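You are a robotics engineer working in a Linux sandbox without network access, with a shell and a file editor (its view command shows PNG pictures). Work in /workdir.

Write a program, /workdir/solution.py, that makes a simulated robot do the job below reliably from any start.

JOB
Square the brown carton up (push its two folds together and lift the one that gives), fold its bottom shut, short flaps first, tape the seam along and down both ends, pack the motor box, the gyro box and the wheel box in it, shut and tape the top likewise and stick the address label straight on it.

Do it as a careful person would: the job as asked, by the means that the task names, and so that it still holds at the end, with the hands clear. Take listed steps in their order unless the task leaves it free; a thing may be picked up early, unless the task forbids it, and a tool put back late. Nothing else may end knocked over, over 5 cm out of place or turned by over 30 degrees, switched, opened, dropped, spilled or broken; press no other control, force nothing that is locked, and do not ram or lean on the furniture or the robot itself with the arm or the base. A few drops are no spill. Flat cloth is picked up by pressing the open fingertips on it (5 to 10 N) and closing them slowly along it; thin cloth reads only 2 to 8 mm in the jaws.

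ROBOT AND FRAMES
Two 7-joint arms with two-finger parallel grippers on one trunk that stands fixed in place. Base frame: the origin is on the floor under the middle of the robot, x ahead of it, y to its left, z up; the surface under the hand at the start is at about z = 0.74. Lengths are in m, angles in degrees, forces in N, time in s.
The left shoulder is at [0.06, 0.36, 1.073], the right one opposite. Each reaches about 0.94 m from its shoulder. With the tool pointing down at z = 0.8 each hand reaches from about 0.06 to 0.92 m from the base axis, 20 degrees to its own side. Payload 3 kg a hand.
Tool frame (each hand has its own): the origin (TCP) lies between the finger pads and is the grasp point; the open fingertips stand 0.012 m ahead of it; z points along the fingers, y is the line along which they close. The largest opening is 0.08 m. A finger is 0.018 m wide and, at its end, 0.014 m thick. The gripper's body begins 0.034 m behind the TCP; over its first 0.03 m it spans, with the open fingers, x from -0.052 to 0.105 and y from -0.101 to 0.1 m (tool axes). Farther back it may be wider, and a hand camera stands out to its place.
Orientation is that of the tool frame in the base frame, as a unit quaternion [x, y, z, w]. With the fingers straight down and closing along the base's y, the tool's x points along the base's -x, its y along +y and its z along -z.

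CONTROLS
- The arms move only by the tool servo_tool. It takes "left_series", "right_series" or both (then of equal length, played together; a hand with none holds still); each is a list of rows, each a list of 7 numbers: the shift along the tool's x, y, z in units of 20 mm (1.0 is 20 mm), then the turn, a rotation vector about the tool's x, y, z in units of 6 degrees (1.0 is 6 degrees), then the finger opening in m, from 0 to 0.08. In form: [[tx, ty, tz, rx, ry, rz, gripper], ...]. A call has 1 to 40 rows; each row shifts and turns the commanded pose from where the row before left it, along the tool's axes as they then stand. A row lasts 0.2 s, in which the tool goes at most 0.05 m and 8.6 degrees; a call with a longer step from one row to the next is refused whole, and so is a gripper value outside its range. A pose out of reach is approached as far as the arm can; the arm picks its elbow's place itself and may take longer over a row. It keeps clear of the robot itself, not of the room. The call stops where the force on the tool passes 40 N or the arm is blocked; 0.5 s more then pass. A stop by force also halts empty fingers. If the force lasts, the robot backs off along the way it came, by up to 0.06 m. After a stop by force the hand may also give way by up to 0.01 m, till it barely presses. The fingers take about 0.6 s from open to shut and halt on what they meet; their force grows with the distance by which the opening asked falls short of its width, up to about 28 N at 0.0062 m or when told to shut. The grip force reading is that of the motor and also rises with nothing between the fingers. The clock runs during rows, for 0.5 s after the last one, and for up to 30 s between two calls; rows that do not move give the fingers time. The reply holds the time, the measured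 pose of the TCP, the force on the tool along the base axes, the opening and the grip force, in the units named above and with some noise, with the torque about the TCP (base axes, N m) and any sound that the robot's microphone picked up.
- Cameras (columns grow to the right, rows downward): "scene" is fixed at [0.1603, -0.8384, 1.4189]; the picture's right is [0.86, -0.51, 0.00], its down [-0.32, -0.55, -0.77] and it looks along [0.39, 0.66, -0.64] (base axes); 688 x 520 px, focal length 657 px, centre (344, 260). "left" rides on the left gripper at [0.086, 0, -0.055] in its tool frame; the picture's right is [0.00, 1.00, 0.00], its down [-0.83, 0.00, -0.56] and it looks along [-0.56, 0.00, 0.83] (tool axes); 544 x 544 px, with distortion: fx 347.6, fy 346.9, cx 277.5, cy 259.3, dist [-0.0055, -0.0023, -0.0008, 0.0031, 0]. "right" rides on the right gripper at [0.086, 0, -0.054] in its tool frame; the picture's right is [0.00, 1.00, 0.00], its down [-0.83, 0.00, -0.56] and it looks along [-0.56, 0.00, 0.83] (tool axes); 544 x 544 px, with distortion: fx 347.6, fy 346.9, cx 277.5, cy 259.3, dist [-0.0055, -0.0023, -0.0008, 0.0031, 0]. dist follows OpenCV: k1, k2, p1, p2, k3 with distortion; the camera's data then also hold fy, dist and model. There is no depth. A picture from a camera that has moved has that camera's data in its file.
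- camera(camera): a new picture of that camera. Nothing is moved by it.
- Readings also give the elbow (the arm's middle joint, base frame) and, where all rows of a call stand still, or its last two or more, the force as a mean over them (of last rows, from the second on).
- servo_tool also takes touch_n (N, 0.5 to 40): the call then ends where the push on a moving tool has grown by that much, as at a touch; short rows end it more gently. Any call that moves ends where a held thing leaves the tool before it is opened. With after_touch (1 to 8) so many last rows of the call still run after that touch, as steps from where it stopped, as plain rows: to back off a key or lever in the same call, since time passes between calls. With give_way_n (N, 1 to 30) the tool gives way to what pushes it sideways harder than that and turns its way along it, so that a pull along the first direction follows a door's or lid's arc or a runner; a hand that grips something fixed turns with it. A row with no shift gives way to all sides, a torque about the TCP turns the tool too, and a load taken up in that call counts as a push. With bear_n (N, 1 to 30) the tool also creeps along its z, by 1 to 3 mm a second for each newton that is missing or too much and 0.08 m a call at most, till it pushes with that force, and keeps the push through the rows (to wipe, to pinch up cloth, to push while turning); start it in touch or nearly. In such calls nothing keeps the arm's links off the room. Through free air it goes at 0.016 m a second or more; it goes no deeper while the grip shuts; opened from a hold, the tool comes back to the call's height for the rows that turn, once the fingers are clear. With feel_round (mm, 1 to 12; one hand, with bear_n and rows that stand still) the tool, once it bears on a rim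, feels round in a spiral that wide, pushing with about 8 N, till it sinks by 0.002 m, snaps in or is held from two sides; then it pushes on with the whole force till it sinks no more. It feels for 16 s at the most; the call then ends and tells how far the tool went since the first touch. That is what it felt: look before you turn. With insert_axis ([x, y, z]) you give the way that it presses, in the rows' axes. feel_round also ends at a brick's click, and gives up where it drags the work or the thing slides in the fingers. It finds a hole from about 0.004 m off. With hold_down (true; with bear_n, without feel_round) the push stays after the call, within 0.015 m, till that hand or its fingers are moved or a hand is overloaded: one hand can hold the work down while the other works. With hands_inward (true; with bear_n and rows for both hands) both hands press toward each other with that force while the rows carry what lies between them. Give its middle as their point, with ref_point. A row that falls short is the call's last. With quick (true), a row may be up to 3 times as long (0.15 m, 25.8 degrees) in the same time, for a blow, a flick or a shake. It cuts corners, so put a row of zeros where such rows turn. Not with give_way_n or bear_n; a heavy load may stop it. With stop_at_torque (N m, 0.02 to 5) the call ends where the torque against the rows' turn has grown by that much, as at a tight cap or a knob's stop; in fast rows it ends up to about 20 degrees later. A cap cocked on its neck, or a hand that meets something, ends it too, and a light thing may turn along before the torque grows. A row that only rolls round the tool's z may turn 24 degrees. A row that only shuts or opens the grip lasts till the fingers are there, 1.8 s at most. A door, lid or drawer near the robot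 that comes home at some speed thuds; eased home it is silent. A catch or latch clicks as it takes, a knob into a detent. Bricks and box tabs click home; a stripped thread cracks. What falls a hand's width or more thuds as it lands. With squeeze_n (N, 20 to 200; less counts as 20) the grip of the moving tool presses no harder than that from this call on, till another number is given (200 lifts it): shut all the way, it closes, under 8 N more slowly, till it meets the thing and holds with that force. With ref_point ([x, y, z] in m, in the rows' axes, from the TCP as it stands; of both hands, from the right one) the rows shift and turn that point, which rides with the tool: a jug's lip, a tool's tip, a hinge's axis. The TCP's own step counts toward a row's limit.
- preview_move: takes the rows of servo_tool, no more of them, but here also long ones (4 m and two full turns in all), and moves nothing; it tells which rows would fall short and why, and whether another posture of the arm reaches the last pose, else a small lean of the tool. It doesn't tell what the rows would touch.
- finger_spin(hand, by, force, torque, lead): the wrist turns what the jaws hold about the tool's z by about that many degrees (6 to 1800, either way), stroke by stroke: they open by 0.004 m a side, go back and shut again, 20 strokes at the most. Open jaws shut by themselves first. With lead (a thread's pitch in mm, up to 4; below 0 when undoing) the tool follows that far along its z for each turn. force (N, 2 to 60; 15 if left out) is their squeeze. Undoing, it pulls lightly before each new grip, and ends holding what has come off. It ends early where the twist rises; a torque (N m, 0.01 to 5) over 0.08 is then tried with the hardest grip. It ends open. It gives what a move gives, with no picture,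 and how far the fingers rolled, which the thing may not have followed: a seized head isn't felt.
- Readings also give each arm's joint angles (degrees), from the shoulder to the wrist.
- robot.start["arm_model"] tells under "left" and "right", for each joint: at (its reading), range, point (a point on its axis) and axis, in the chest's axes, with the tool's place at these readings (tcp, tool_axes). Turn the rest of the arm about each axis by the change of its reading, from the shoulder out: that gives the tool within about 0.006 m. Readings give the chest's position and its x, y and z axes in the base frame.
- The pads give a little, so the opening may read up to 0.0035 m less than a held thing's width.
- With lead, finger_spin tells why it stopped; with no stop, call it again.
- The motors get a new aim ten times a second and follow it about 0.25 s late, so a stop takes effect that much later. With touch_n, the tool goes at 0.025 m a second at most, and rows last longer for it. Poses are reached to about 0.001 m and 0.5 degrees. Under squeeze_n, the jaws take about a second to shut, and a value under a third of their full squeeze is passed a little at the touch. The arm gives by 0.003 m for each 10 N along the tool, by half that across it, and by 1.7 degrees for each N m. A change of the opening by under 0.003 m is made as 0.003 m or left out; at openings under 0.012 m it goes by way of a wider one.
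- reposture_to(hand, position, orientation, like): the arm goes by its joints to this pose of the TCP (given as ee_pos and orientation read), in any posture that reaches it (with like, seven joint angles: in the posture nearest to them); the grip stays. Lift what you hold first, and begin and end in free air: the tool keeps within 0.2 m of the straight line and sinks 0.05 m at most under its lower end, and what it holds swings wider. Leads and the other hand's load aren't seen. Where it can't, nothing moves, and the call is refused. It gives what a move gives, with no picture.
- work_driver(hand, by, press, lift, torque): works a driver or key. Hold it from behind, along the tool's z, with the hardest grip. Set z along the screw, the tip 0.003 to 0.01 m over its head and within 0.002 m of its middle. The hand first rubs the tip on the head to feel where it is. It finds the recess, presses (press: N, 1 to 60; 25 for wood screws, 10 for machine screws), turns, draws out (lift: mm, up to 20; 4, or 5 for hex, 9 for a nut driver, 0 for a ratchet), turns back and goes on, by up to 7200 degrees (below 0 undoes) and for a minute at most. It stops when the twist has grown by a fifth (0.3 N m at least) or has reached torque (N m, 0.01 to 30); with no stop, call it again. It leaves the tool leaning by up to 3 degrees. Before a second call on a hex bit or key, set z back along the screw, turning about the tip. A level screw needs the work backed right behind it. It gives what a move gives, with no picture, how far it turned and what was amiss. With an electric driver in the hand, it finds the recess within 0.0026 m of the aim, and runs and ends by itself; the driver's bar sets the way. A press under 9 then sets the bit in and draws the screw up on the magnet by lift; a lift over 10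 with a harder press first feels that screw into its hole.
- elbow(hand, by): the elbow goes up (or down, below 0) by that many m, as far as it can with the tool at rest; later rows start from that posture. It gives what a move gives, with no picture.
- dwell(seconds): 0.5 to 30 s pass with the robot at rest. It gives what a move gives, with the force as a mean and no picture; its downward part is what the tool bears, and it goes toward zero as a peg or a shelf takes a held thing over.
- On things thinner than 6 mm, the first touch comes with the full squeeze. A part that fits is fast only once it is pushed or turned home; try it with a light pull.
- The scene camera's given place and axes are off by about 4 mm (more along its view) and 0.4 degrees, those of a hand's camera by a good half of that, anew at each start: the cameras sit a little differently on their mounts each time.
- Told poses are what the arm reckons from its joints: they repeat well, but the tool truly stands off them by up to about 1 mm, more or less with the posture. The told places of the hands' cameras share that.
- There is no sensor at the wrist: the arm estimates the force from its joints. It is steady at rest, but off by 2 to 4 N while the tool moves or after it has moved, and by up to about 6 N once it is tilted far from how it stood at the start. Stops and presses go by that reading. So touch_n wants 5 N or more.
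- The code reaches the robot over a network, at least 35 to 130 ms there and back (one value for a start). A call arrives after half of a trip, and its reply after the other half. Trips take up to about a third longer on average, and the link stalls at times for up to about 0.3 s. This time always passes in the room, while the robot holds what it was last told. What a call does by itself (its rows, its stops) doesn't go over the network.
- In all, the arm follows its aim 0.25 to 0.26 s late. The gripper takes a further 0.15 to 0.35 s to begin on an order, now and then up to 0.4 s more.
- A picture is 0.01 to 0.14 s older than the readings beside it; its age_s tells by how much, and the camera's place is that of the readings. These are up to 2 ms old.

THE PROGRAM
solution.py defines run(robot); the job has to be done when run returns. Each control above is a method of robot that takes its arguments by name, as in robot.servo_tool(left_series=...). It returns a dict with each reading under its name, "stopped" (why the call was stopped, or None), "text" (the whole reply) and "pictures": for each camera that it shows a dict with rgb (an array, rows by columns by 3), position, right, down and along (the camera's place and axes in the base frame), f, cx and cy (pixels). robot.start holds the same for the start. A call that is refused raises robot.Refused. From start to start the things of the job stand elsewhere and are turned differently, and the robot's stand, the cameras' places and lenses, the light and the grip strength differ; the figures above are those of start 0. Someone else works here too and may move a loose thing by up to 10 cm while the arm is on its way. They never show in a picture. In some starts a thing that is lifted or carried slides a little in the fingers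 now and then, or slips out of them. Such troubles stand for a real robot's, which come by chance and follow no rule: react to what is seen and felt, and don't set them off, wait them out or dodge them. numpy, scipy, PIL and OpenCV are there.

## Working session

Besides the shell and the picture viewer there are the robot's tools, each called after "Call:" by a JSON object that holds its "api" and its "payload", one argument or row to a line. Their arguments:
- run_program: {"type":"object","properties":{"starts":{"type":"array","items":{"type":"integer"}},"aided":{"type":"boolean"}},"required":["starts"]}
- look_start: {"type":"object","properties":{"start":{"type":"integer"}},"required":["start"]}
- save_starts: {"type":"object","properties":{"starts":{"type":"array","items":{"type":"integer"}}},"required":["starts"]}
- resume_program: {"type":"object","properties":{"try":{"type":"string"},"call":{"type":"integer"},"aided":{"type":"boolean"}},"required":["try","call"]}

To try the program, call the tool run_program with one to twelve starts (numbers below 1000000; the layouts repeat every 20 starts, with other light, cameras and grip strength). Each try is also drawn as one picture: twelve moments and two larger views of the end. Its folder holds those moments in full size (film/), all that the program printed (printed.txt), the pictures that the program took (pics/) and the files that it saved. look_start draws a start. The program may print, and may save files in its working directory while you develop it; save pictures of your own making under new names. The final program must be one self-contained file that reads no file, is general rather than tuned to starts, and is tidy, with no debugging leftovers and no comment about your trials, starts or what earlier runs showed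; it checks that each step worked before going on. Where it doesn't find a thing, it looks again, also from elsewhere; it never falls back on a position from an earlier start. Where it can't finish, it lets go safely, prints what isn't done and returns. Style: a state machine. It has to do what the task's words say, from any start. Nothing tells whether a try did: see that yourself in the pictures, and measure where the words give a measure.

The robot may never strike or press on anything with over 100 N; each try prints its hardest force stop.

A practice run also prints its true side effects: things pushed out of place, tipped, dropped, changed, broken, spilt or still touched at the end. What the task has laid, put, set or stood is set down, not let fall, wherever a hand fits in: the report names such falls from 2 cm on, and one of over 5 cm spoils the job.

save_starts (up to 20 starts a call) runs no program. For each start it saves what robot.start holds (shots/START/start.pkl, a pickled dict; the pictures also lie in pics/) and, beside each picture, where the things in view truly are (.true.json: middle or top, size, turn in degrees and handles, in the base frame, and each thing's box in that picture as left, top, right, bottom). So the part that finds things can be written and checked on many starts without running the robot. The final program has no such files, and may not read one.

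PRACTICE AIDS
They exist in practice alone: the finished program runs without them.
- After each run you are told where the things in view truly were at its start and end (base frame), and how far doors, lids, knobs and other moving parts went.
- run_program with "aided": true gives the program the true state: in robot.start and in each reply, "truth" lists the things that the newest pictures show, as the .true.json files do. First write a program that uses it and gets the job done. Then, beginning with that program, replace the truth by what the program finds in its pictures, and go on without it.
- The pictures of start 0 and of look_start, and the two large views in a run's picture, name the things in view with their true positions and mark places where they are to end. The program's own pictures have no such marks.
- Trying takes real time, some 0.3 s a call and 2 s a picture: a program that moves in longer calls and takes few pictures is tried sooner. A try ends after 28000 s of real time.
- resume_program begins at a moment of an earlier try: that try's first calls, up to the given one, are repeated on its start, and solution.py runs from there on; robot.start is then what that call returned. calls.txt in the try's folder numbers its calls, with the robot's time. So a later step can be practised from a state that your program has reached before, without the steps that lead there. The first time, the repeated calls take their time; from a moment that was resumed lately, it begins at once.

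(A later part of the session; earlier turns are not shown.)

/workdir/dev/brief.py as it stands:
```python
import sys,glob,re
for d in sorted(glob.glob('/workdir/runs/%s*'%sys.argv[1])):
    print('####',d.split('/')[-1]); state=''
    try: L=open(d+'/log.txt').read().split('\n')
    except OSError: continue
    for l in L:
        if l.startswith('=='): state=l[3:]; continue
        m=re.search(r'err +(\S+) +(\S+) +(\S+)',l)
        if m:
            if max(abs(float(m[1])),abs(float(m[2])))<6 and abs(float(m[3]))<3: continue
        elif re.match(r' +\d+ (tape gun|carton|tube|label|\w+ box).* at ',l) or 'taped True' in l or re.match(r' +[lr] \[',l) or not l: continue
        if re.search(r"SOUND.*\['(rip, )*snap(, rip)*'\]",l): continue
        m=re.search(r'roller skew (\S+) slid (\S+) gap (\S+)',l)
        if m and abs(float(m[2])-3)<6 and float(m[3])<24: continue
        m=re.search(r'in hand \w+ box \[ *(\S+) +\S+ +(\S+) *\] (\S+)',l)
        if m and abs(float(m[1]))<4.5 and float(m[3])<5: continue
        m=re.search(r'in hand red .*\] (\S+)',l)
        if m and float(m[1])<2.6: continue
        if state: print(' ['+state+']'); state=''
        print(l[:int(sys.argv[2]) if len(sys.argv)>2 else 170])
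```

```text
truly, at the start (base frame, m): brown carton middle [0.479, -0.247, 0.742], turned -110.0 degrees; motor box middle [0.318, -0.075, 0.758], turned 129.0 degrees; brown carton inside top [0.443, -0.234, 0.811], turned -110.0 degrees; gyro box middle [0.344, 0.023, 0.753], turned 149.0 degrees; wheel box middle [0.497, -0.043, 0.755], turned 80.0 degrees; address label middle [0.575, -0.051, 0.815], turned -88.0 degrees; brown carton back wall middle [0.433, -0.374, 0.75], turned to 178.0 degrees (shut 90.0, open 0.0); brown carton right wall middle [0.423, -0.4, 0.744], turned to 2.0 degrees (shut 90.0, open 0.0); brown carton back top flap middle [0.507, -0.401, 0.75], turned to 0.0 degrees (shut 90.0, open 0.0); brown carton right top flap middle [0.494, -0.426, 0.744], turned to -0.0 degrees (shut 90.0, open 0.0); brown carton back bottom flap middle [0.358, -0.347, 0.75], turned to 0.0 degrees (shut 90.0, open 0.0); brown carton right bottom flap middle [0.352, -0.374, 0.744], turned to -0.0 degrees (shut 90.0, open 0.0); label feeder middle [0.613, -0.049, 0.777], turned -88.0 degrees; red tape gun middle [0.544, -0.534, 0.769], turned -4.0 degrees; brown carton front top flap middle [0.553, -0.274, 0.742], turned to 0.0 degrees (shut 90.0, open 0.0); brown carton left wall middle [0.488, -0.221, 0.748], turned to 2.0 degrees (shut 90.0, open 0.0)
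truly, at the end (base frame, m): brown carton middle [0.456, -0.211, 0.786], turned 29.0 degrees; address label middle [0.472, -0.248, 0.833], turned -60.0 degrees; brown carton left top flap middle [0.437, -0.301, 0.827], turned to 89.8 degrees (shut 90.0, open 0.0); red tape gun middle [0.547, -0.532, 0.769], turned -4.0 degrees; brown carton back top flap middle [0.51, -0.3, 0.831], turned to 89.9 degrees (shut 90.0, open 0.0); brown carton left wall middle [0.407, -0.318, 0.786], turned to 88.6 degrees (shut 90.0, open 0.0); brown carton back wall middle [0.527, -0.33, 0.786], turned to 91.4 degrees (shut 90.0, open 0.0); new propeller middle [0.449, -0.71, 0.765], turned 0.0 degrees; brown carton front top flap middle [0.473, -0.241, 0.831], turned to 90.2 degrees (shut 90.0, open 0.0); brown carton right top flap middle [0.546, -0.241, 0.827], turned to 89.8 degrees (shut 90.0, open 0.0); brown carton right wall middle [0.576, -0.223, 0.786], turned to 88.6 degrees (shut 90.0, open 0.0); thick washer middle [0.354, -0.802, 0.751], turned 90.0 degrees
truly, parts that move: brown carton back wall turns from 90 (shut) to 0 (open) degrees: 178 at the start, 46.2 to 178 on the way, 91.4 at the end; brown carton right wall turns from 90 (shut) to 0 (open) degrees: 2 at the start, 2 to 133.8 on the way, 88.6 at the end; brown carton back top flap turns from 90 (shut) to 0 (open) degrees: 0 at the start, -85.1 to 90.4 on the way, 89.9 at the end; brown carton right top flap turns from 90 (shut) to 0 (open) degrees: -0 at the start, -0 to 102.4 on the way, 89.8 at the end; brown carton back bottom flap turns from 90 (shut) to 0 (open) degrees: 0 at the start, -1.7 to 90.4 on the way, 90 at the end; brown carton right bottom flap turns from 90 (shut) to 0 (open) degrees: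 -0 at the start, -0 to 152.1 on the way, 89.7 at the end; brown carton front top flap turns from 90 (shut) to 0 (open) degrees: 0 at the start, -84.8 to 90.4 on the way, 90.2 at the end; brown carton left wall turns from 90 (shut) to 0 (open) degrees: 2 at the start, 2 to 133.8 on the way, 88.6 at the end

start 241: the program ran to its end; ended at 1052 s after 495 calls; force stops 0; side effects: none; picture: runs/141_start241/film.png
truly, at the start (base frame, m): brown carton middle [0.47, -0.267, 0.742], turned -1.0 degrees; motor box middle [0.328, -0.058, 0.758], turned 0.0 degrees; brown carton inside top [0.469, -0.306, 0.811], turned -1.0 degrees; gyro box middle [0.294, 0.057, 0.753], turned -123.0 degrees; wheel box middle [0.472, -0.012, 0.755], turned -122.0 degrees; address label middle [0.593, -0.069, 0.815], turned -91.0 degrees; red tape gun middle [0.541, -0.554, 0.769], turned 10.0 degrees; brown carton left bottom flap middle [0.441, -0.342, 0.748], turned to 0.0 degrees (shut 90.0, open 0.0); brown carton front bottom flap middle [0.468, -0.346, 0.742], turned to 0.0 degrees (shut 90.0, open 0.0); label feeder middle [0.631, -0.069, 0.777], turned -91.0 degrees; brown carton back bottom flap middle [0.603, -0.349, 0.75], turned to 0.0 degrees (shut 90.0, open 0.0); brown carton left top flap middle [0.443, -0.192, 0.748], turned to 0.0 degrees (shut 90.0, open 0.0); brown carton front top flap middle [0.471, -0.188, 0.742], turned to 0.0 degrees (shut 90.0, open 0.0); brown carton left wall middle [0.442, -0.267, 0.748], turned to 2.0 degrees (shut 90.0, open 0.0); new propeller middle [0.449, -0.71, 0.765], turned 0.0 degrees; brown carton back wall middle [0.605, -0.27, 0.75], turned to 178.0 degrees (shut 90.0, open 0.0)
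truly, at the end (base frame, m): brown carton middle [0.457, -0.208, 0.786], turned 29.0 degrees; address label middle [0.473, -0.243, 0.833], turned -61.0 degrees; red tape gun middle [0.53, -0.554, 0.769], turned 10.0 degrees; brown carton left top flap middle [0.437, -0.298, 0.827], turned to 89.8 degrees (shut 90.0, open 0.0); brown carton back top flap middle [0.51, -0.298, 0.831], turned to 89.9 degrees (shut 90.0, open 0.0); brown carton left wall middle [0.407, -0.316, 0.786], turned to 88.5 degrees (shut 90.0, open 0.0); brown carton back wall middle [0.527, -0.328, 0.786], turned to 91.5 degrees (shut 90.0, open 0.0); new propeller middle [0.449, -0.71, 0.765], turned 0.0 degrees; brown carton front top flap middle [0.473, -0.239, 0.831], turned to 90.2 degrees (shut 90.0, open 0.0); brown carton right top flap middle [0.547, -0.238, 0.827], turned to 89.8 degrees (shut 90.0, open 0.0); yellow video lead middle [0.63, 0.375, 0.743]; thick washer middle [0.354, -0.802, 0.751], turned 90.0 degrees; brown carton right wall middle [0.576, -0.221, 0.786], turned to 88.5 degrees (shut 90.0, open 0.0)
truly, parts that move: brown carton left bottom flap turns from 90 (shut) to 0 (open) degrees: 0 at the start, 0 to 155.9 on the way, 89.7 at the end; brown carton front bottom flap turns from 90 (shut) to 0 (open) degrees: 0 at the start, 0 to 90.5 on the way, 90 at the end; brown carton back bottom flap turns from 90 (shut) to 0 (open) degrees: 0 at the start, -1.5 to 90.4 on the way, 90 at the end; brown carton left top flap turns from 90 (shut) to 0 (open) degrees: 0 at the start, 0 to 98.9 on the way, 89.8 at the end; brown carton front top flap turns from 90 (shut) to 0 (open) degrees: 0 at the start, -84.3 to 90.4 on the way, 90.2 at the end; brown carton left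 wall turns from 90 (shut) to 0 (open) degrees: 2 at the start, 2 to 133.8 on the way, 88.5 at the end; brown carton back wall turns from 90 (shut) to 0 (open) degrees: 178 at the start, 46.2 to 178 on the way, 91.5 at the end; brown carton back top flap turns from 90 (shut) to 0 (open) degrees: 0 at the start, -85.2 to 90.4 on the way, 89.9 at the end

start 242: the program ran to its end; ended at 990 s after 463 calls; force stops 0; side effects: none; picture: runs/141_start242/film.png
truly, at the start (base frame, m): brown carton middle [0.539, -0.096, 0.742], turned -80.0 degrees; motor box middle [0.446, 0.088, 0.758], turned 33.0 degrees; brown carton inside top [0.501, -0.103, 0.811], turned -80.0 degrees; gyro box middle [0.455, 0.21, 0.753], turned 88.0 degrees; wheel box middle [0.644, 0.141, 0.755], turned 132.0 degrees; address label middle [0.699, 0.009, 0.815], turned -102.0 degrees; red tape gun middle [0.566, -0.394, 0.769], turned 18.0 degrees; brown carton back wall middle [0.563, -0.229, 0.75], turned to 178.0 degrees (shut 90.0, open 0.0); brown carton right bottom flap middle [0.495, -0.269, 0.744], turned to -0.0 degrees (shut 90.0, open 0.0); brown carton back bottom flap middle [0.486, -0.243, 0.75], turned to 0.0 degrees (shut 90.0, open 0.0); brown carton right top flap middle [0.642, -0.242, 0.744], turned to -0.0 degrees (shut 90.0, open 0.0); brown carton back top flap middle [0.641, -0.214, 0.75], turned to 0.0 degrees (shut 90.0, open 0.0); brown carton front bottom flap middle [0.461, -0.11, 0.742], turned to 0.0 degrees (shut 90.0, open 0.0); new propeller middle [0.549, -0.56, 0.765], turned 0.0 degrees; brown carton front top flap middle [0.617, -0.082, 0.742], turned to 0.0 degrees (shut 90.0, open 0.0); brown carton left wall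 middle [0.534, -0.069, 0.748], turned to 2.0 degrees (shut 90.0, open 0.0)
truly, at the end (base frame, m): brown carton middle [0.47, -0.069, 0.786], turned 17.0 degrees; address label middle [0.486, -0.102, 0.833], turned -73.0 degrees; new propeller middle [0.549, -0.56, 0.765], turned 0.0 degrees; thick washer middle [0.454, -0.652, 0.751], turned 90.0 degrees; red tape gun middle [0.559, -0.394, 0.769], turned 19.0 degrees; knurled nut middle [0.454, -0.704, 0.753], turned 90.0 degrees; spinner cone middle [0.454, -0.764, 0.771], turned 90.0 degrees; brown carton front top flap middle [0.479, -0.102, 0.831], turned to 90.3 degrees (shut 90.0, open 0.0); brown carton back top flap middle [0.502, -0.168, 0.831], turned to 89.9 degrees (shut 90.0, open 0.0); brown carton back wall middle [0.512, -0.201, 0.786], turned to 91.4 degrees (shut 90.0, open 0.0); brown carton left top flap middle [0.431, -0.152, 0.827], turned to 89.9 degrees (shut 90.0, open 0.0)
truly, parts that move: brown carton back wall turns from 90 (shut) to 0 (open) degrees: 178 at the start, 46.2 to 178 on the way, 91.4 at the end; brown carton right bottom flap turns from 90 (shut) to 0 (open) degrees: -0 at the start, -0 to 151.5 on the way, 89.7 at the end; brown carton back bottom flap turns from 90 (shut) to 0 (open) degrees: 0 at the start, -1.7 to 90.4 on the way, 90 at the end; brown carton right top flap turns from 90 (shut) to 0 (open) degrees: -0 at the start, -0 to 101.2 on the way, 89.9 at the end; brown carton back top flap turns from 90 (shut) to 0 (open) degrees: 0 at the start, -84.5 to 90.4 on the way, 89.9 at the end; brown carton front bottom flap turns from 90 (shut) to 0 (open) degrees: 0 at the start, 0 to 90.5 on the way, 90 at the end; brown carton front top flap turns from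 90 (shut) to 0 (open) degrees: 0 at the start, -84.9 to 90.4 on the way, 90.3 at the end; brown carton left wall turns from 90 (shut) to 0 (open) degrees: 2 at the start, 2 to 133.8 on the way, 88.6 at the end

start 243: the program ran to its end; ended at 1126 s after 524 calls; force stops 1, the hardest at 40 N; side effects: none; picture: runs/141_start243/film.png
truly, at the start (base frame, m): brown carton middle [0.412, -0.197, 0.742], turned -111.0 degrees; motor box middle [0.349, -0.014, 0.758], turned 5.0 degrees; brown carton inside top [0.376, -0.184, 0.811], turned -111.0 degrees; gyro box middle [0.351, 0.104, 0.753], turned -38.0 degrees; wheel box middle [0.46, 0.069, 0.755], turned 69.0 degrees; address label middle [0.558, -0.007, 0.815], turned -116.0 degrees; brown carton back top flap middle [0.438, -0.351, 0.75], turned to 0.0 degrees (shut 90.0, open 0.0); label feeder middle [0.592, -0.023, 0.777], turned -116.0 degrees; brown carton back wall middle [0.364, -0.323, 0.75], turned to 178.0 degrees (shut 90.0, open 0.0); brown carton right top flap middle [0.425, -0.376, 0.744], turned to -0.0 degrees (shut 90.0, open 0.0); brown carton right wall middle [0.354, -0.349, 0.744], turned to 2.0 degrees (shut 90.0, open 0.0); red tape gun middle [0.437, -0.499, 0.769], turned -7.0 degrees; brown carton back bottom flap middle [0.29, -0.295, 0.75], turned to 0.0 degrees (shut 90.0, open 0.0); brown carton right bottom flap middle [0.284, -0.323, 0.744], turned to -0.0 degrees (shut 90.0, open 0.0); brown carton front top flap middle [0.486, -0.225, 0.742], turned to 0.0 degrees (shut 90.0, open 0.0); brown carton left top flap middle [0.492, -0.198, 0.748], turned to 0.0 degrees (shut 90.0, open 0.0)
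truly, at the end (base frame, m): brown carton middle [0.459, -0.199, 0.786], turned 28.0 degrees; address label middle [0.473, -0.234, 0.833], turned -61.0 degrees; red tape gun middle [0.43, -0.496, 0.769], turned -7.0 degrees; brown carton left top flap middle [0.437, -0.288, 0.827], turned to 89.8 degrees (shut 90.0, open 0.0); new propeller middle [0.449, -0.66, 0.765], turned 0.0 degrees; brown carton back top flap middle [0.51, -0.29, 0.831], turned to 89.9 degrees (shut 90.0, open 0.0); brown carton left wall middle [0.407, -0.305, 0.786], turned to 88.6 degrees (shut 90.0, open 0.0); brown carton back wall middle [0.526, -0.32, 0.786], turned to 91.4 degrees (shut 90.0, open 0.0); brown carton front top flap middle [0.475, -0.23, 0.831], turned to 90.2 degrees (shut 90.0, open 0.0); brown carton right top flap middle [0.548, -0.231, 0.827], turned to 89.8 degrees (shut 90.0, open 0.0); thick washer middle [0.354, -0.752, 0.751], turned 90.0 degrees; yellow video lead middle [0.63, 0.425, 0.743]; label feeder middle [0.592, -0.023, 0.777], turned -116.0 degrees; knurled nut middle [0.354, -0.804, 0.753], turned 90.0 degrees; brown carton right wall middle [0.578, -0.214, 0.786], turned to 88.6 degrees (shut 90.0, open 0.0)
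truly, parts that move: brown carton back top flap turns from 90 (shut) to 0 (open) degrees: 0 at the start, -85.2 to 90.4 on the way, 89.9 at the end; brown carton back wall turns from 90 (shut) to 0 (open) degrees: 178 at the start, 46.1 to 178 on the way, 91.4 at the end; brown carton right top flap turns from 90 (shut) to 0 (open) degrees: -0 at the start, -0 to 101.4 on the way, 89.8 at the end; brown carton right wall turns from 90 (shut) to 0 (open) degrees: 2 at the start, 2 to 133.9 on the way, 88.6 at the end; brown carton back bottom flap turns from 90 (shut) to 0 (open) degrees: 0 at the start, -1.6 to 90.4 on the way, 90 at the end; brown carton right bottom flap turns from 90 (shut) to 0 (open) degrees: -0 at the start, -0 to 152 on the way, 89.7 at the end; brown carton front top flap turns from 90 (shut) to 0 (open) degrees: 0 at the start, -82.6 to 90.4 on the way, 90.2 at the end; brown carton left top flap turns from 90 (shut) to 0 (open) degrees: 0 at the start, 0 to 98.5 on the way, 89.8 at the end

start 248: the program ran to its end; ended at 1136 s after 535 calls; force stops 0; side effects: none; picture: runs/141_start248/film.png
truly, at the start (base frame, m): brown carton middle [0.568, -0.171, 0.742], turned -94.0 degrees; motor box middle [0.57, -0.021, 0.758], turned -176.0 degrees; brown carton inside top [0.529, -0.168, 0.811], turned -94.0 degrees; gyro box middle [0.449, 0.086, 0.753], turned -58.0 degrees; wheel box middle [0.548, 0.073, 0.755], turned 148.0 degrees; address label middle [0.68, 0.056, 0.815], turned -82.0 degrees; brown carton back wall middle [0.557, -0.305, 0.75], turned to 178.0 degrees (shut 90.0, open 0.0); brown carton back bottom flap middle [0.478, -0.299, 0.75], turned to 0.0 degrees (shut 90.0, open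 0.0); brown carton back top flap middle [0.636, -0.312, 0.75], turned to 0.0 degrees (shut 90.0, open 0.0); brown carton front bottom flap middle [0.489, -0.165, 0.742], turned to 0.0 degrees (shut 90.0, open 0.0); brown carton left wall middle [0.57, -0.143, 0.748], turned to 2.0 degrees (shut 90.0, open 0.0); brown carton left bottom flap middle [0.495, -0.138, 0.748], turned to 0.0 degrees (shut 90.0, open 0.0); brown carton front top flap middle [0.647, -0.177, 0.742], turned to 0.0 degrees (shut 90.0, open 0.0); brown carton left top flap middle [0.645, -0.149, 0.748], turned to 0.0 degrees (shut 90.0, open 0.0); red tape gun middle [0.586, -0.509, 0.769], turned 13.0 degrees; label feeder middle [0.717, 0.061, 0.777], turned -82.0 degrees
truly, at the end (base frame, m): brown carton middle [0.526, -0.152, 0.786], turned 11.0 degrees; address label middle [0.529, -0.189, 0.833], turned -78.0 degrees; red tape gun middle [0.576, -0.511, 0.769], turned 14.0 degrees; new propeller middle [0.549, -0.66, 0.765], turned 0.0 degrees; brown carton back top flap middle [0.549, -0.253, 0.831], turned to 89.9 degrees (shut 90.0, open 0.0); brown carton left top flap middle [0.479, -0.231, 0.827], turned to 89.8 degrees (shut 90.0, open 0.0); brown carton back wall middle [0.555, -0.287, 0.786], turned to 91.3 degrees (shut 90.0, open 0.0); thick washer middle [0.454, -0.752, 0.751], turned 90.0 degrees; brown carton left wall middle [0.446, -0.238, 0.786], turned to 88.7 degrees (shut 90.0, open 0.0); brown carton front top flap middle [0.532, -0.185, 0.831], turned to 90.2 degrees (shut 90.0, open 0.0); brown carton right top flap middle [0.602, -0.208, 0.827], turned to 89.8 degrees (shut 90.0, open 0.0); knurled nut middle [0.454, -0.804, 0.753], turned 90.0 degrees; label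 feeder middle [0.717, 0.061, 0.777], turned -82.0 degrees
truly, parts that move: brown carton back wall turns from 90 (shut) to 0 (open) degrees: 178 at the start, 46.5 to 178 on the way, 91.3 at the end; brown carton back bottom flap turns from 90 (shut) to 0 (open) degrees: 0 at the start, -1.6 to 90.4 on the way, 90 at the end; brown carton back top flap turns from 90 (shut) to 0 (open) degrees: 0 at the start, -84.7 to 90.4 on the way, 89.9 at the end; brown carton front bottom flap turns from 90 (shut) to 0 (open) degrees: 0 at the start, 0 to 90.5 on the way, 90 at the end; brown carton left wall turns from 90 (shut) to 0 (open) degrees: 2 at the start, 2 to 133.5 on the way, 88.7 at the end; brown carton left bottom flap turns from 90 (shut) to 0 (open) degrees: 0 at the start, 0 to 156.1 on the way, 89.7 at the end; brown carton front top flap turns from 90 (shut) to 0 (open) degrees: 0 at the start, -83.9 to 90.4 on the way, 90.2 at the end; brown carton left top flap turns from 90 (shut) to 0 (open) degrees: 0 at the start, 0 to 99.4 on the way, 89.8 at the end

start 250: the program ran to its end; ended at 1095 s after 512 calls; force stops 1, the hardest at 40 N; side effects: none; picture: runs/141_start250/film.png
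truly, at the start (base frame, m): brown carton middle [0.54, -0.151, 0.742], turned -100.0 degrees; motor box middle [0.33, -0.038, 0.758], turned 9.0 degrees; brown carton inside top [0.502, -0.144, 0.811], turned -100.0 degrees; gyro box middle [0.334, 0.056, 0.753], turned 173.0 degrees; wheel box middle [0.422, 0.136, 0.755], turned -86.0 degrees; address label middle [0.576, 0.076, 0.815], turned -78.0 degrees; red tape gun middle [0.491, -0.454, 0.769], turned 12.0 degrees; brown carton back wall middle [0.516, -0.284, 0.75], turned to 178.0 degrees (shut 90.0, open 0.0); brown carton back top flap middle [0.594, -0.298, 0.75], turned to 0.0 degrees (shut 90.0, open 0.0); label feeder middle [0.613, 0.084, 0.777], turned -78.0 degrees; brown carton back bottom flap middle [0.438, -0.27, 0.75], turned to 0.0 degrees (shut 90.0, open 0.0); carton leaflet middle [0.779, -0.232, 0.873], turned -90.0 degrees; brown carton front top flap middle [0.618, -0.165, 0.742], turned to 0.0 degrees (shut 90.0, open 0.0); brown carton left wall middle [0.545, -0.124, 0.748], turned to 2.0 degrees (shut 90.0, open 0.0); brown carton left top flap middle [0.619, -0.137, 0.748], turned to 0.0 degrees (shut 90.0, open 0.0); brown carton front bottom flap middle [0.462, -0.137, 0.742], turned to 0.0 degrees (shut 90.0, open 0.0)
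truly, at the end (base frame, m): brown carton middle [0.433, -0.048, 0.786], turned 21.0 degrees; address label middle [0.446, -0.083, 0.833], turned -69.0 degrees; new propeller middle [0.449, -0.61, 0.765], turned 0.0 degrees; red tape gun middle [0.492, -0.454, 0.769], turned 13.0 degrees; label feeder middle [0.613, 0.084, 0.777], turned -78.0 degrees; thick washer middle [0.354, -0.702, 0.751], turned 90.0 degrees; brown carton front top flap middle [0.445, -0.08, 0.831], turned to 90.2 degrees (shut 90.0, open 0.0); knurled nut middle [0.354, -0.754, 0.753], turned 90.0 degrees; brown carton right top flap middle [0.517, -0.091, 0.827], turned to 89.9 degrees (shut 90.0, open 0.0); spinner cone middle [0.354, -0.814, 0.771], turned 90.0 degrees; brown carton right wall middle [0.549, -0.078, 0.786], turned to 89.1 degrees (shut 90.0, open 0.0)
truly, parts that move: brown carton back wall turns from 90 (shut) to 0 (open) degrees: 178 at the start, 45.4 to 178 on the way, 90.9 at the end; brown carton back top flap turns from 90 (shut) to 0 (open) degrees: 0 at the start, -83.5 to 90.4 on the way, 89.8 at the end; brown carton back bottom flap turns from 90 (shut) to 0 (open) degrees: 0 at the start, -1.7 to 90.9 on the way, 90 at the end; brown carton front top flap turns from 90 (shut) to 0 (open) degrees: 0 at the start, -84.6 to 90.4 on the way, 90.2 at the end; brown carton left wall turns from 90 (shut) to 0 (open) degrees: 2 at the start, 2 to 134.6 on the way, 89.1 at the end; brown carton left top flap turns from 90 (shut) to 0 (open) degrees: 0 at the start, 0 to 103.8 on the way, 89.8 at the end; brown carton front bottom flap turns from 90 (shut) to 0 (open) degrees: 0 at the start, 0 to 91.1 on the way, 90 at the end; brown carton left bottom flap turns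 from 90 (shut) to 0 (open) degrees: 0 at the start, 0 to 154.2 on the way, 89.7 at the end
```

```bash
cd /workdir && cat dev/final.sh && bash dev/final.sh; wc solution.py; ls versions; python3 dev/brief.py 141 150 | grep -v "^ *[0-9]* t=" | head -120
```

```text
#!/bin/bash
cd /workdir; cat src/a_base.py src/b_arms.py src/c_moves.py src/d_eyes.py src/e_room.py src/f_job.py > solution.py
OMP_NUM_THREADS=1 python3 -c "import runpy,os; os.chdir('/tmp'); runpy.run_path('/workdir/solution.py')" || echo BUILD BROKEN
python3 - <<'P'
import ast,collections,re
s=open('/workdir/solution.py').read(); t=ast.parse(s); used=collections.Counter(); defs=[]
for n in ast.walk(t):
    if isinstance(n,ast.Name) and isinstance(n.ctx,ast.Load): used[n.id]+=1
    if isinstance(n,ast.Attribute) and isinstance(n.ctx,ast.Load): used[n.attr]+=1
    if isinstance(n,(ast.FunctionDef,ast.ClassDef)): defs.append(n.name)
    if isinstance(n,ast.Name) and isinstance(n.ctx,ast.Store): defs.append(n.id)
    if isinstance(n,ast.Attribute) and isinstance(n.ctx,ast.Store): defs.append(n.attr)
    if isinstance(n,ast.alias): defs.append(n.asname or n.name)
print('unused:',sorted({d for d in defs if not used[d] and not d.startswith('_')}))
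for n in ast.walk(t):
    if isinstance(n,ast.FunctionDef):
        loads={m.id for m in ast.walk(n) if isinstance(m,ast.Name) and isinstance(m.ctx,ast.Load)}
        st={m.id for m in ast.walk(n) if isinstance(m,ast.Name) and isinstance(m.ctx,ast.Store)}|{a.arg for a in n.args.args}
        u=st-loads-{'_','self'}
        if u: print('unused in',n.name,u)
L=s.split('\n'); print(len(L),'lines; longest',max(map(len,L)),'; over 130:',sum(len(l)>130 for l in L))
P
unused: []
2227 lines; longest 125 ; over 130: 0
  2226  12760 108633 solution.py
v1_run136.py
v2_run137.py
#### 141_start234
 [make_room call 14 t=16]
   STOP 20 stopped in row 6 (left hand): the force on the tool passed its limit at 40 N (the readings are from after the stop); the commanded pose is 
 [place_flat call 39 t=64]
   45 carton at 0.467 -0.113 -41 err   9.0  -0.7   4.3 q0.90
 [place_flat call 50 t=80]
   56 carton at 0.471 -0.102 -32 err   7.1   1.9   3.0 q0.90
 [square_up call 65 t=99]
   STOP 75 stopped in row 15 (left hand): the force on the tool passed its limit at 40 N (the readings are from after the stop); the commanded pose is
   STOP 76 stopped in row 3 (left hand): the force on the tool passed its limit at 40 N (the readings are from after the stop); the commanded pose is 
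 [tape call 188 t=382]
   roller skew 0 slid 2.5 gap 24.3
 [put_gun_back call 216 t=440]
   gun in hand [-5.  0. -1.] [-5. -0.  1.]
 [tape call 397 t=821]
   roller skew 3 slid 2.4 gap 24.5
 [put_gun_back call 425 t=880]
   gun in hand [-4. -0. -1.] [-4. -0. -0.]
 [check_label call 488 t=1009]
end 498 1029.1 not done: []
#### 141_start235
 [place_flat call 49 t=88]
   55 carton at 0.326 -0.181 -82 err  10.2  -5.2   6.0 q0.90
 [put_gun_back call 424 t=892]
   gun in hand [-4. -0.  0.] [-4. -0. -0.]
 [check_label call 487 t=1019]
end 497 1038.1 not done: []
#### 141_start236
 [place_flat call 49 t=87]
   55 carton at 0.530 -0.163 -36 err   8.3  -0.6   3.4 q0.90
 [place_flat call 60 t=102]
   66 carton at 0.531 -0.164 -32 err   7.0   1.8   3.1 q0.91
 [square_up call 75 t=122]
   STOP 85 stopped in row 14 (left hand): the force on the tool passed its limit at 40 N (the readings are from after the stop); the commanded pose is
 [put_gun_back call 227 t=476]
   gun in hand [-5.  0. -1.] [-5.  0.  1.]
 [tape call 408 t=871]
   roller skew 0 slid 2.0 gap 24.1
 [put_gun_back call 436 t=931]
   gun in hand [-4.  0. -1.] [-6.  0. -1.]
 [check_label call 500 t=1069]
end 510 1089.4 not done: []
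#### 141_start237
 [make_room call 13 t=14]
   16 motor box at 0.385 -0.055 90 err  -0.5  -6.0   1.3 q0.66
   23 motor box at 0.397 0.004 108 err  -0.2   3.7   3.5 q0.62
 [place_flat call 37 t=79]
   43 carton at 0.572 -0.223 -84 err   9.8  -1.5   4.9 q0.89
 [fold_short_flaps call 125 t=262]
   STOP 130 stopped in row 19 (left hand): the force on the tool passed its limit at 46 N (the readings are from after the stop); the commanded pose i
fold_short_flaps: a move was stopped in row 19 (left hand): the force on the tool passed its limit at 46 N
 [put_gun_back call 216 t=464]
   gun in hand [-3.  1. -0.] [-4.  1.  0.]
 [tape call 397 t=847]
   roller skew 0 slid 0.4 gap 24.2
 [check_label call 489 t=1037]
end 499 1056.8 not done: []
#### 141_start238
 [place_flat call 15 t=18]
   21 carton at 0.474 -0.257 -111 err  -0.8   5.9   5.0 q0.88
 [hold_shut call 128 t=273]
   140 carton at 0.526 -0.163 13 flaps 90 90 90 90 (93 92 90 90) err   1.5   6.4  -0.2 sh 87.2 q0.92
 [check_label call 449 t=964]
end 459 983.2 not done: []
#### 141_start239
 [hold_shut call 152 t=322]
   164 carton at 0.499 -0.133 17 flaps 90 90 90 90 (100 95 91 91) err   0.2   6.0  -0.3 sh 88.1 q0.92
 [tape call 175 t=369]
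   roller skew 3 slid 4.9 gap 27.5
 [put_gun_back call 202 t=431]
   gun in hand [-11.   0.  -1.] [-12.  -0.  -1.]
 [tape call 384 t=823]
   roller skew 0 slid 3.7 gap 28.4
 [put_gun_back call 412 t=884]
   gun in hand [-11.   0.  -0.] [-12.   0.  -0.]
 [check_label call 476 t=1021]
end 486 1041.0 not done: []
#### 141_start240
 [place_flat call 49 t=98]
   55 carton at 0.461 -0.312 -107 err  -1.3   5.3   3.3 q0.87
 [tape call 185 t=408]
   roller skew 0 slid 5.5 gap 25.9
 [put_gun_back call 213 t=468]
   gun in hand [-9. -0. -1.] [-9.  0. -0.]
 [pack call 289 t=632]
   in hand gyro box [-6.7  0.   1.6] 2.6 q0.62 true [-1.5 -0.8 -0.4] tilt 1
 [tape call 395 t=868]
   roller skew 0 slid 5.4 gap 26.3
 [put_gun_back call 424 t=928]
   gun in hand [-10.  -0.  -0.] [-10.  -1.   1.]
 [check_label call 487 t=1056]
end 497 1077.8 not done: []
#### 141_start241
 [put_gun_back call 215 t=447]
   gun in hand [-2.  0. -1.] [-3. -0. -1.]
 [pack call 291 t=610]
   in hand gyro box [-5.5  0.   0.8] 1.1 q0.56 true [-3.5  0.5 -1.4] tilt 0
 [pack call 315 t=654]
   in hand wheel box [-4.   0.  -5.5] 13.0 q0.53 true [-3.8  0.5 -3.4] tilt 0
 [put_gun_back call 421 t=901]
   gun in hand [-2. -1. -1.] [-3. -0.  1.]
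 [check_label call 484 t=1033]
end 494 1052.4 not done: []
#### 141_start242
 [place_flat call 15 t=19]
   21 carton at 0.556 -0.153 -76 err -10.3   6.5   3.5 q0.87
 [put_gun_back call 179 t=381]
   gun in hand [-4.  1. -1.] [-5.  0.  2.]
 [pack call 260 t=555]
   in hand gyro box [-6.1  0.   0.1] 3.0 q0.76 true [-2.4 -0.4 -2.6] tilt 1
 [put_gun_back call 389 t=832]
   gun in hand [-4.  0. -1.] [-5.  0.  0.]
 [check_label call 452 t=970]
end 462 989.8 not done: []
#### 141_start243
 [survey call 1 t=1]
   11 motor box at 0.349 -0.014 8 err  -0.1  -0.2   3.5 q0.74
 [make_room call 13 t=15]
   STOP 19 stopped in row 5 (left hand): the force on the tool passed its limit at 40 N (the readings are from after the stop); the commanded pose is 
 [place_flat call 39 t=62]
```

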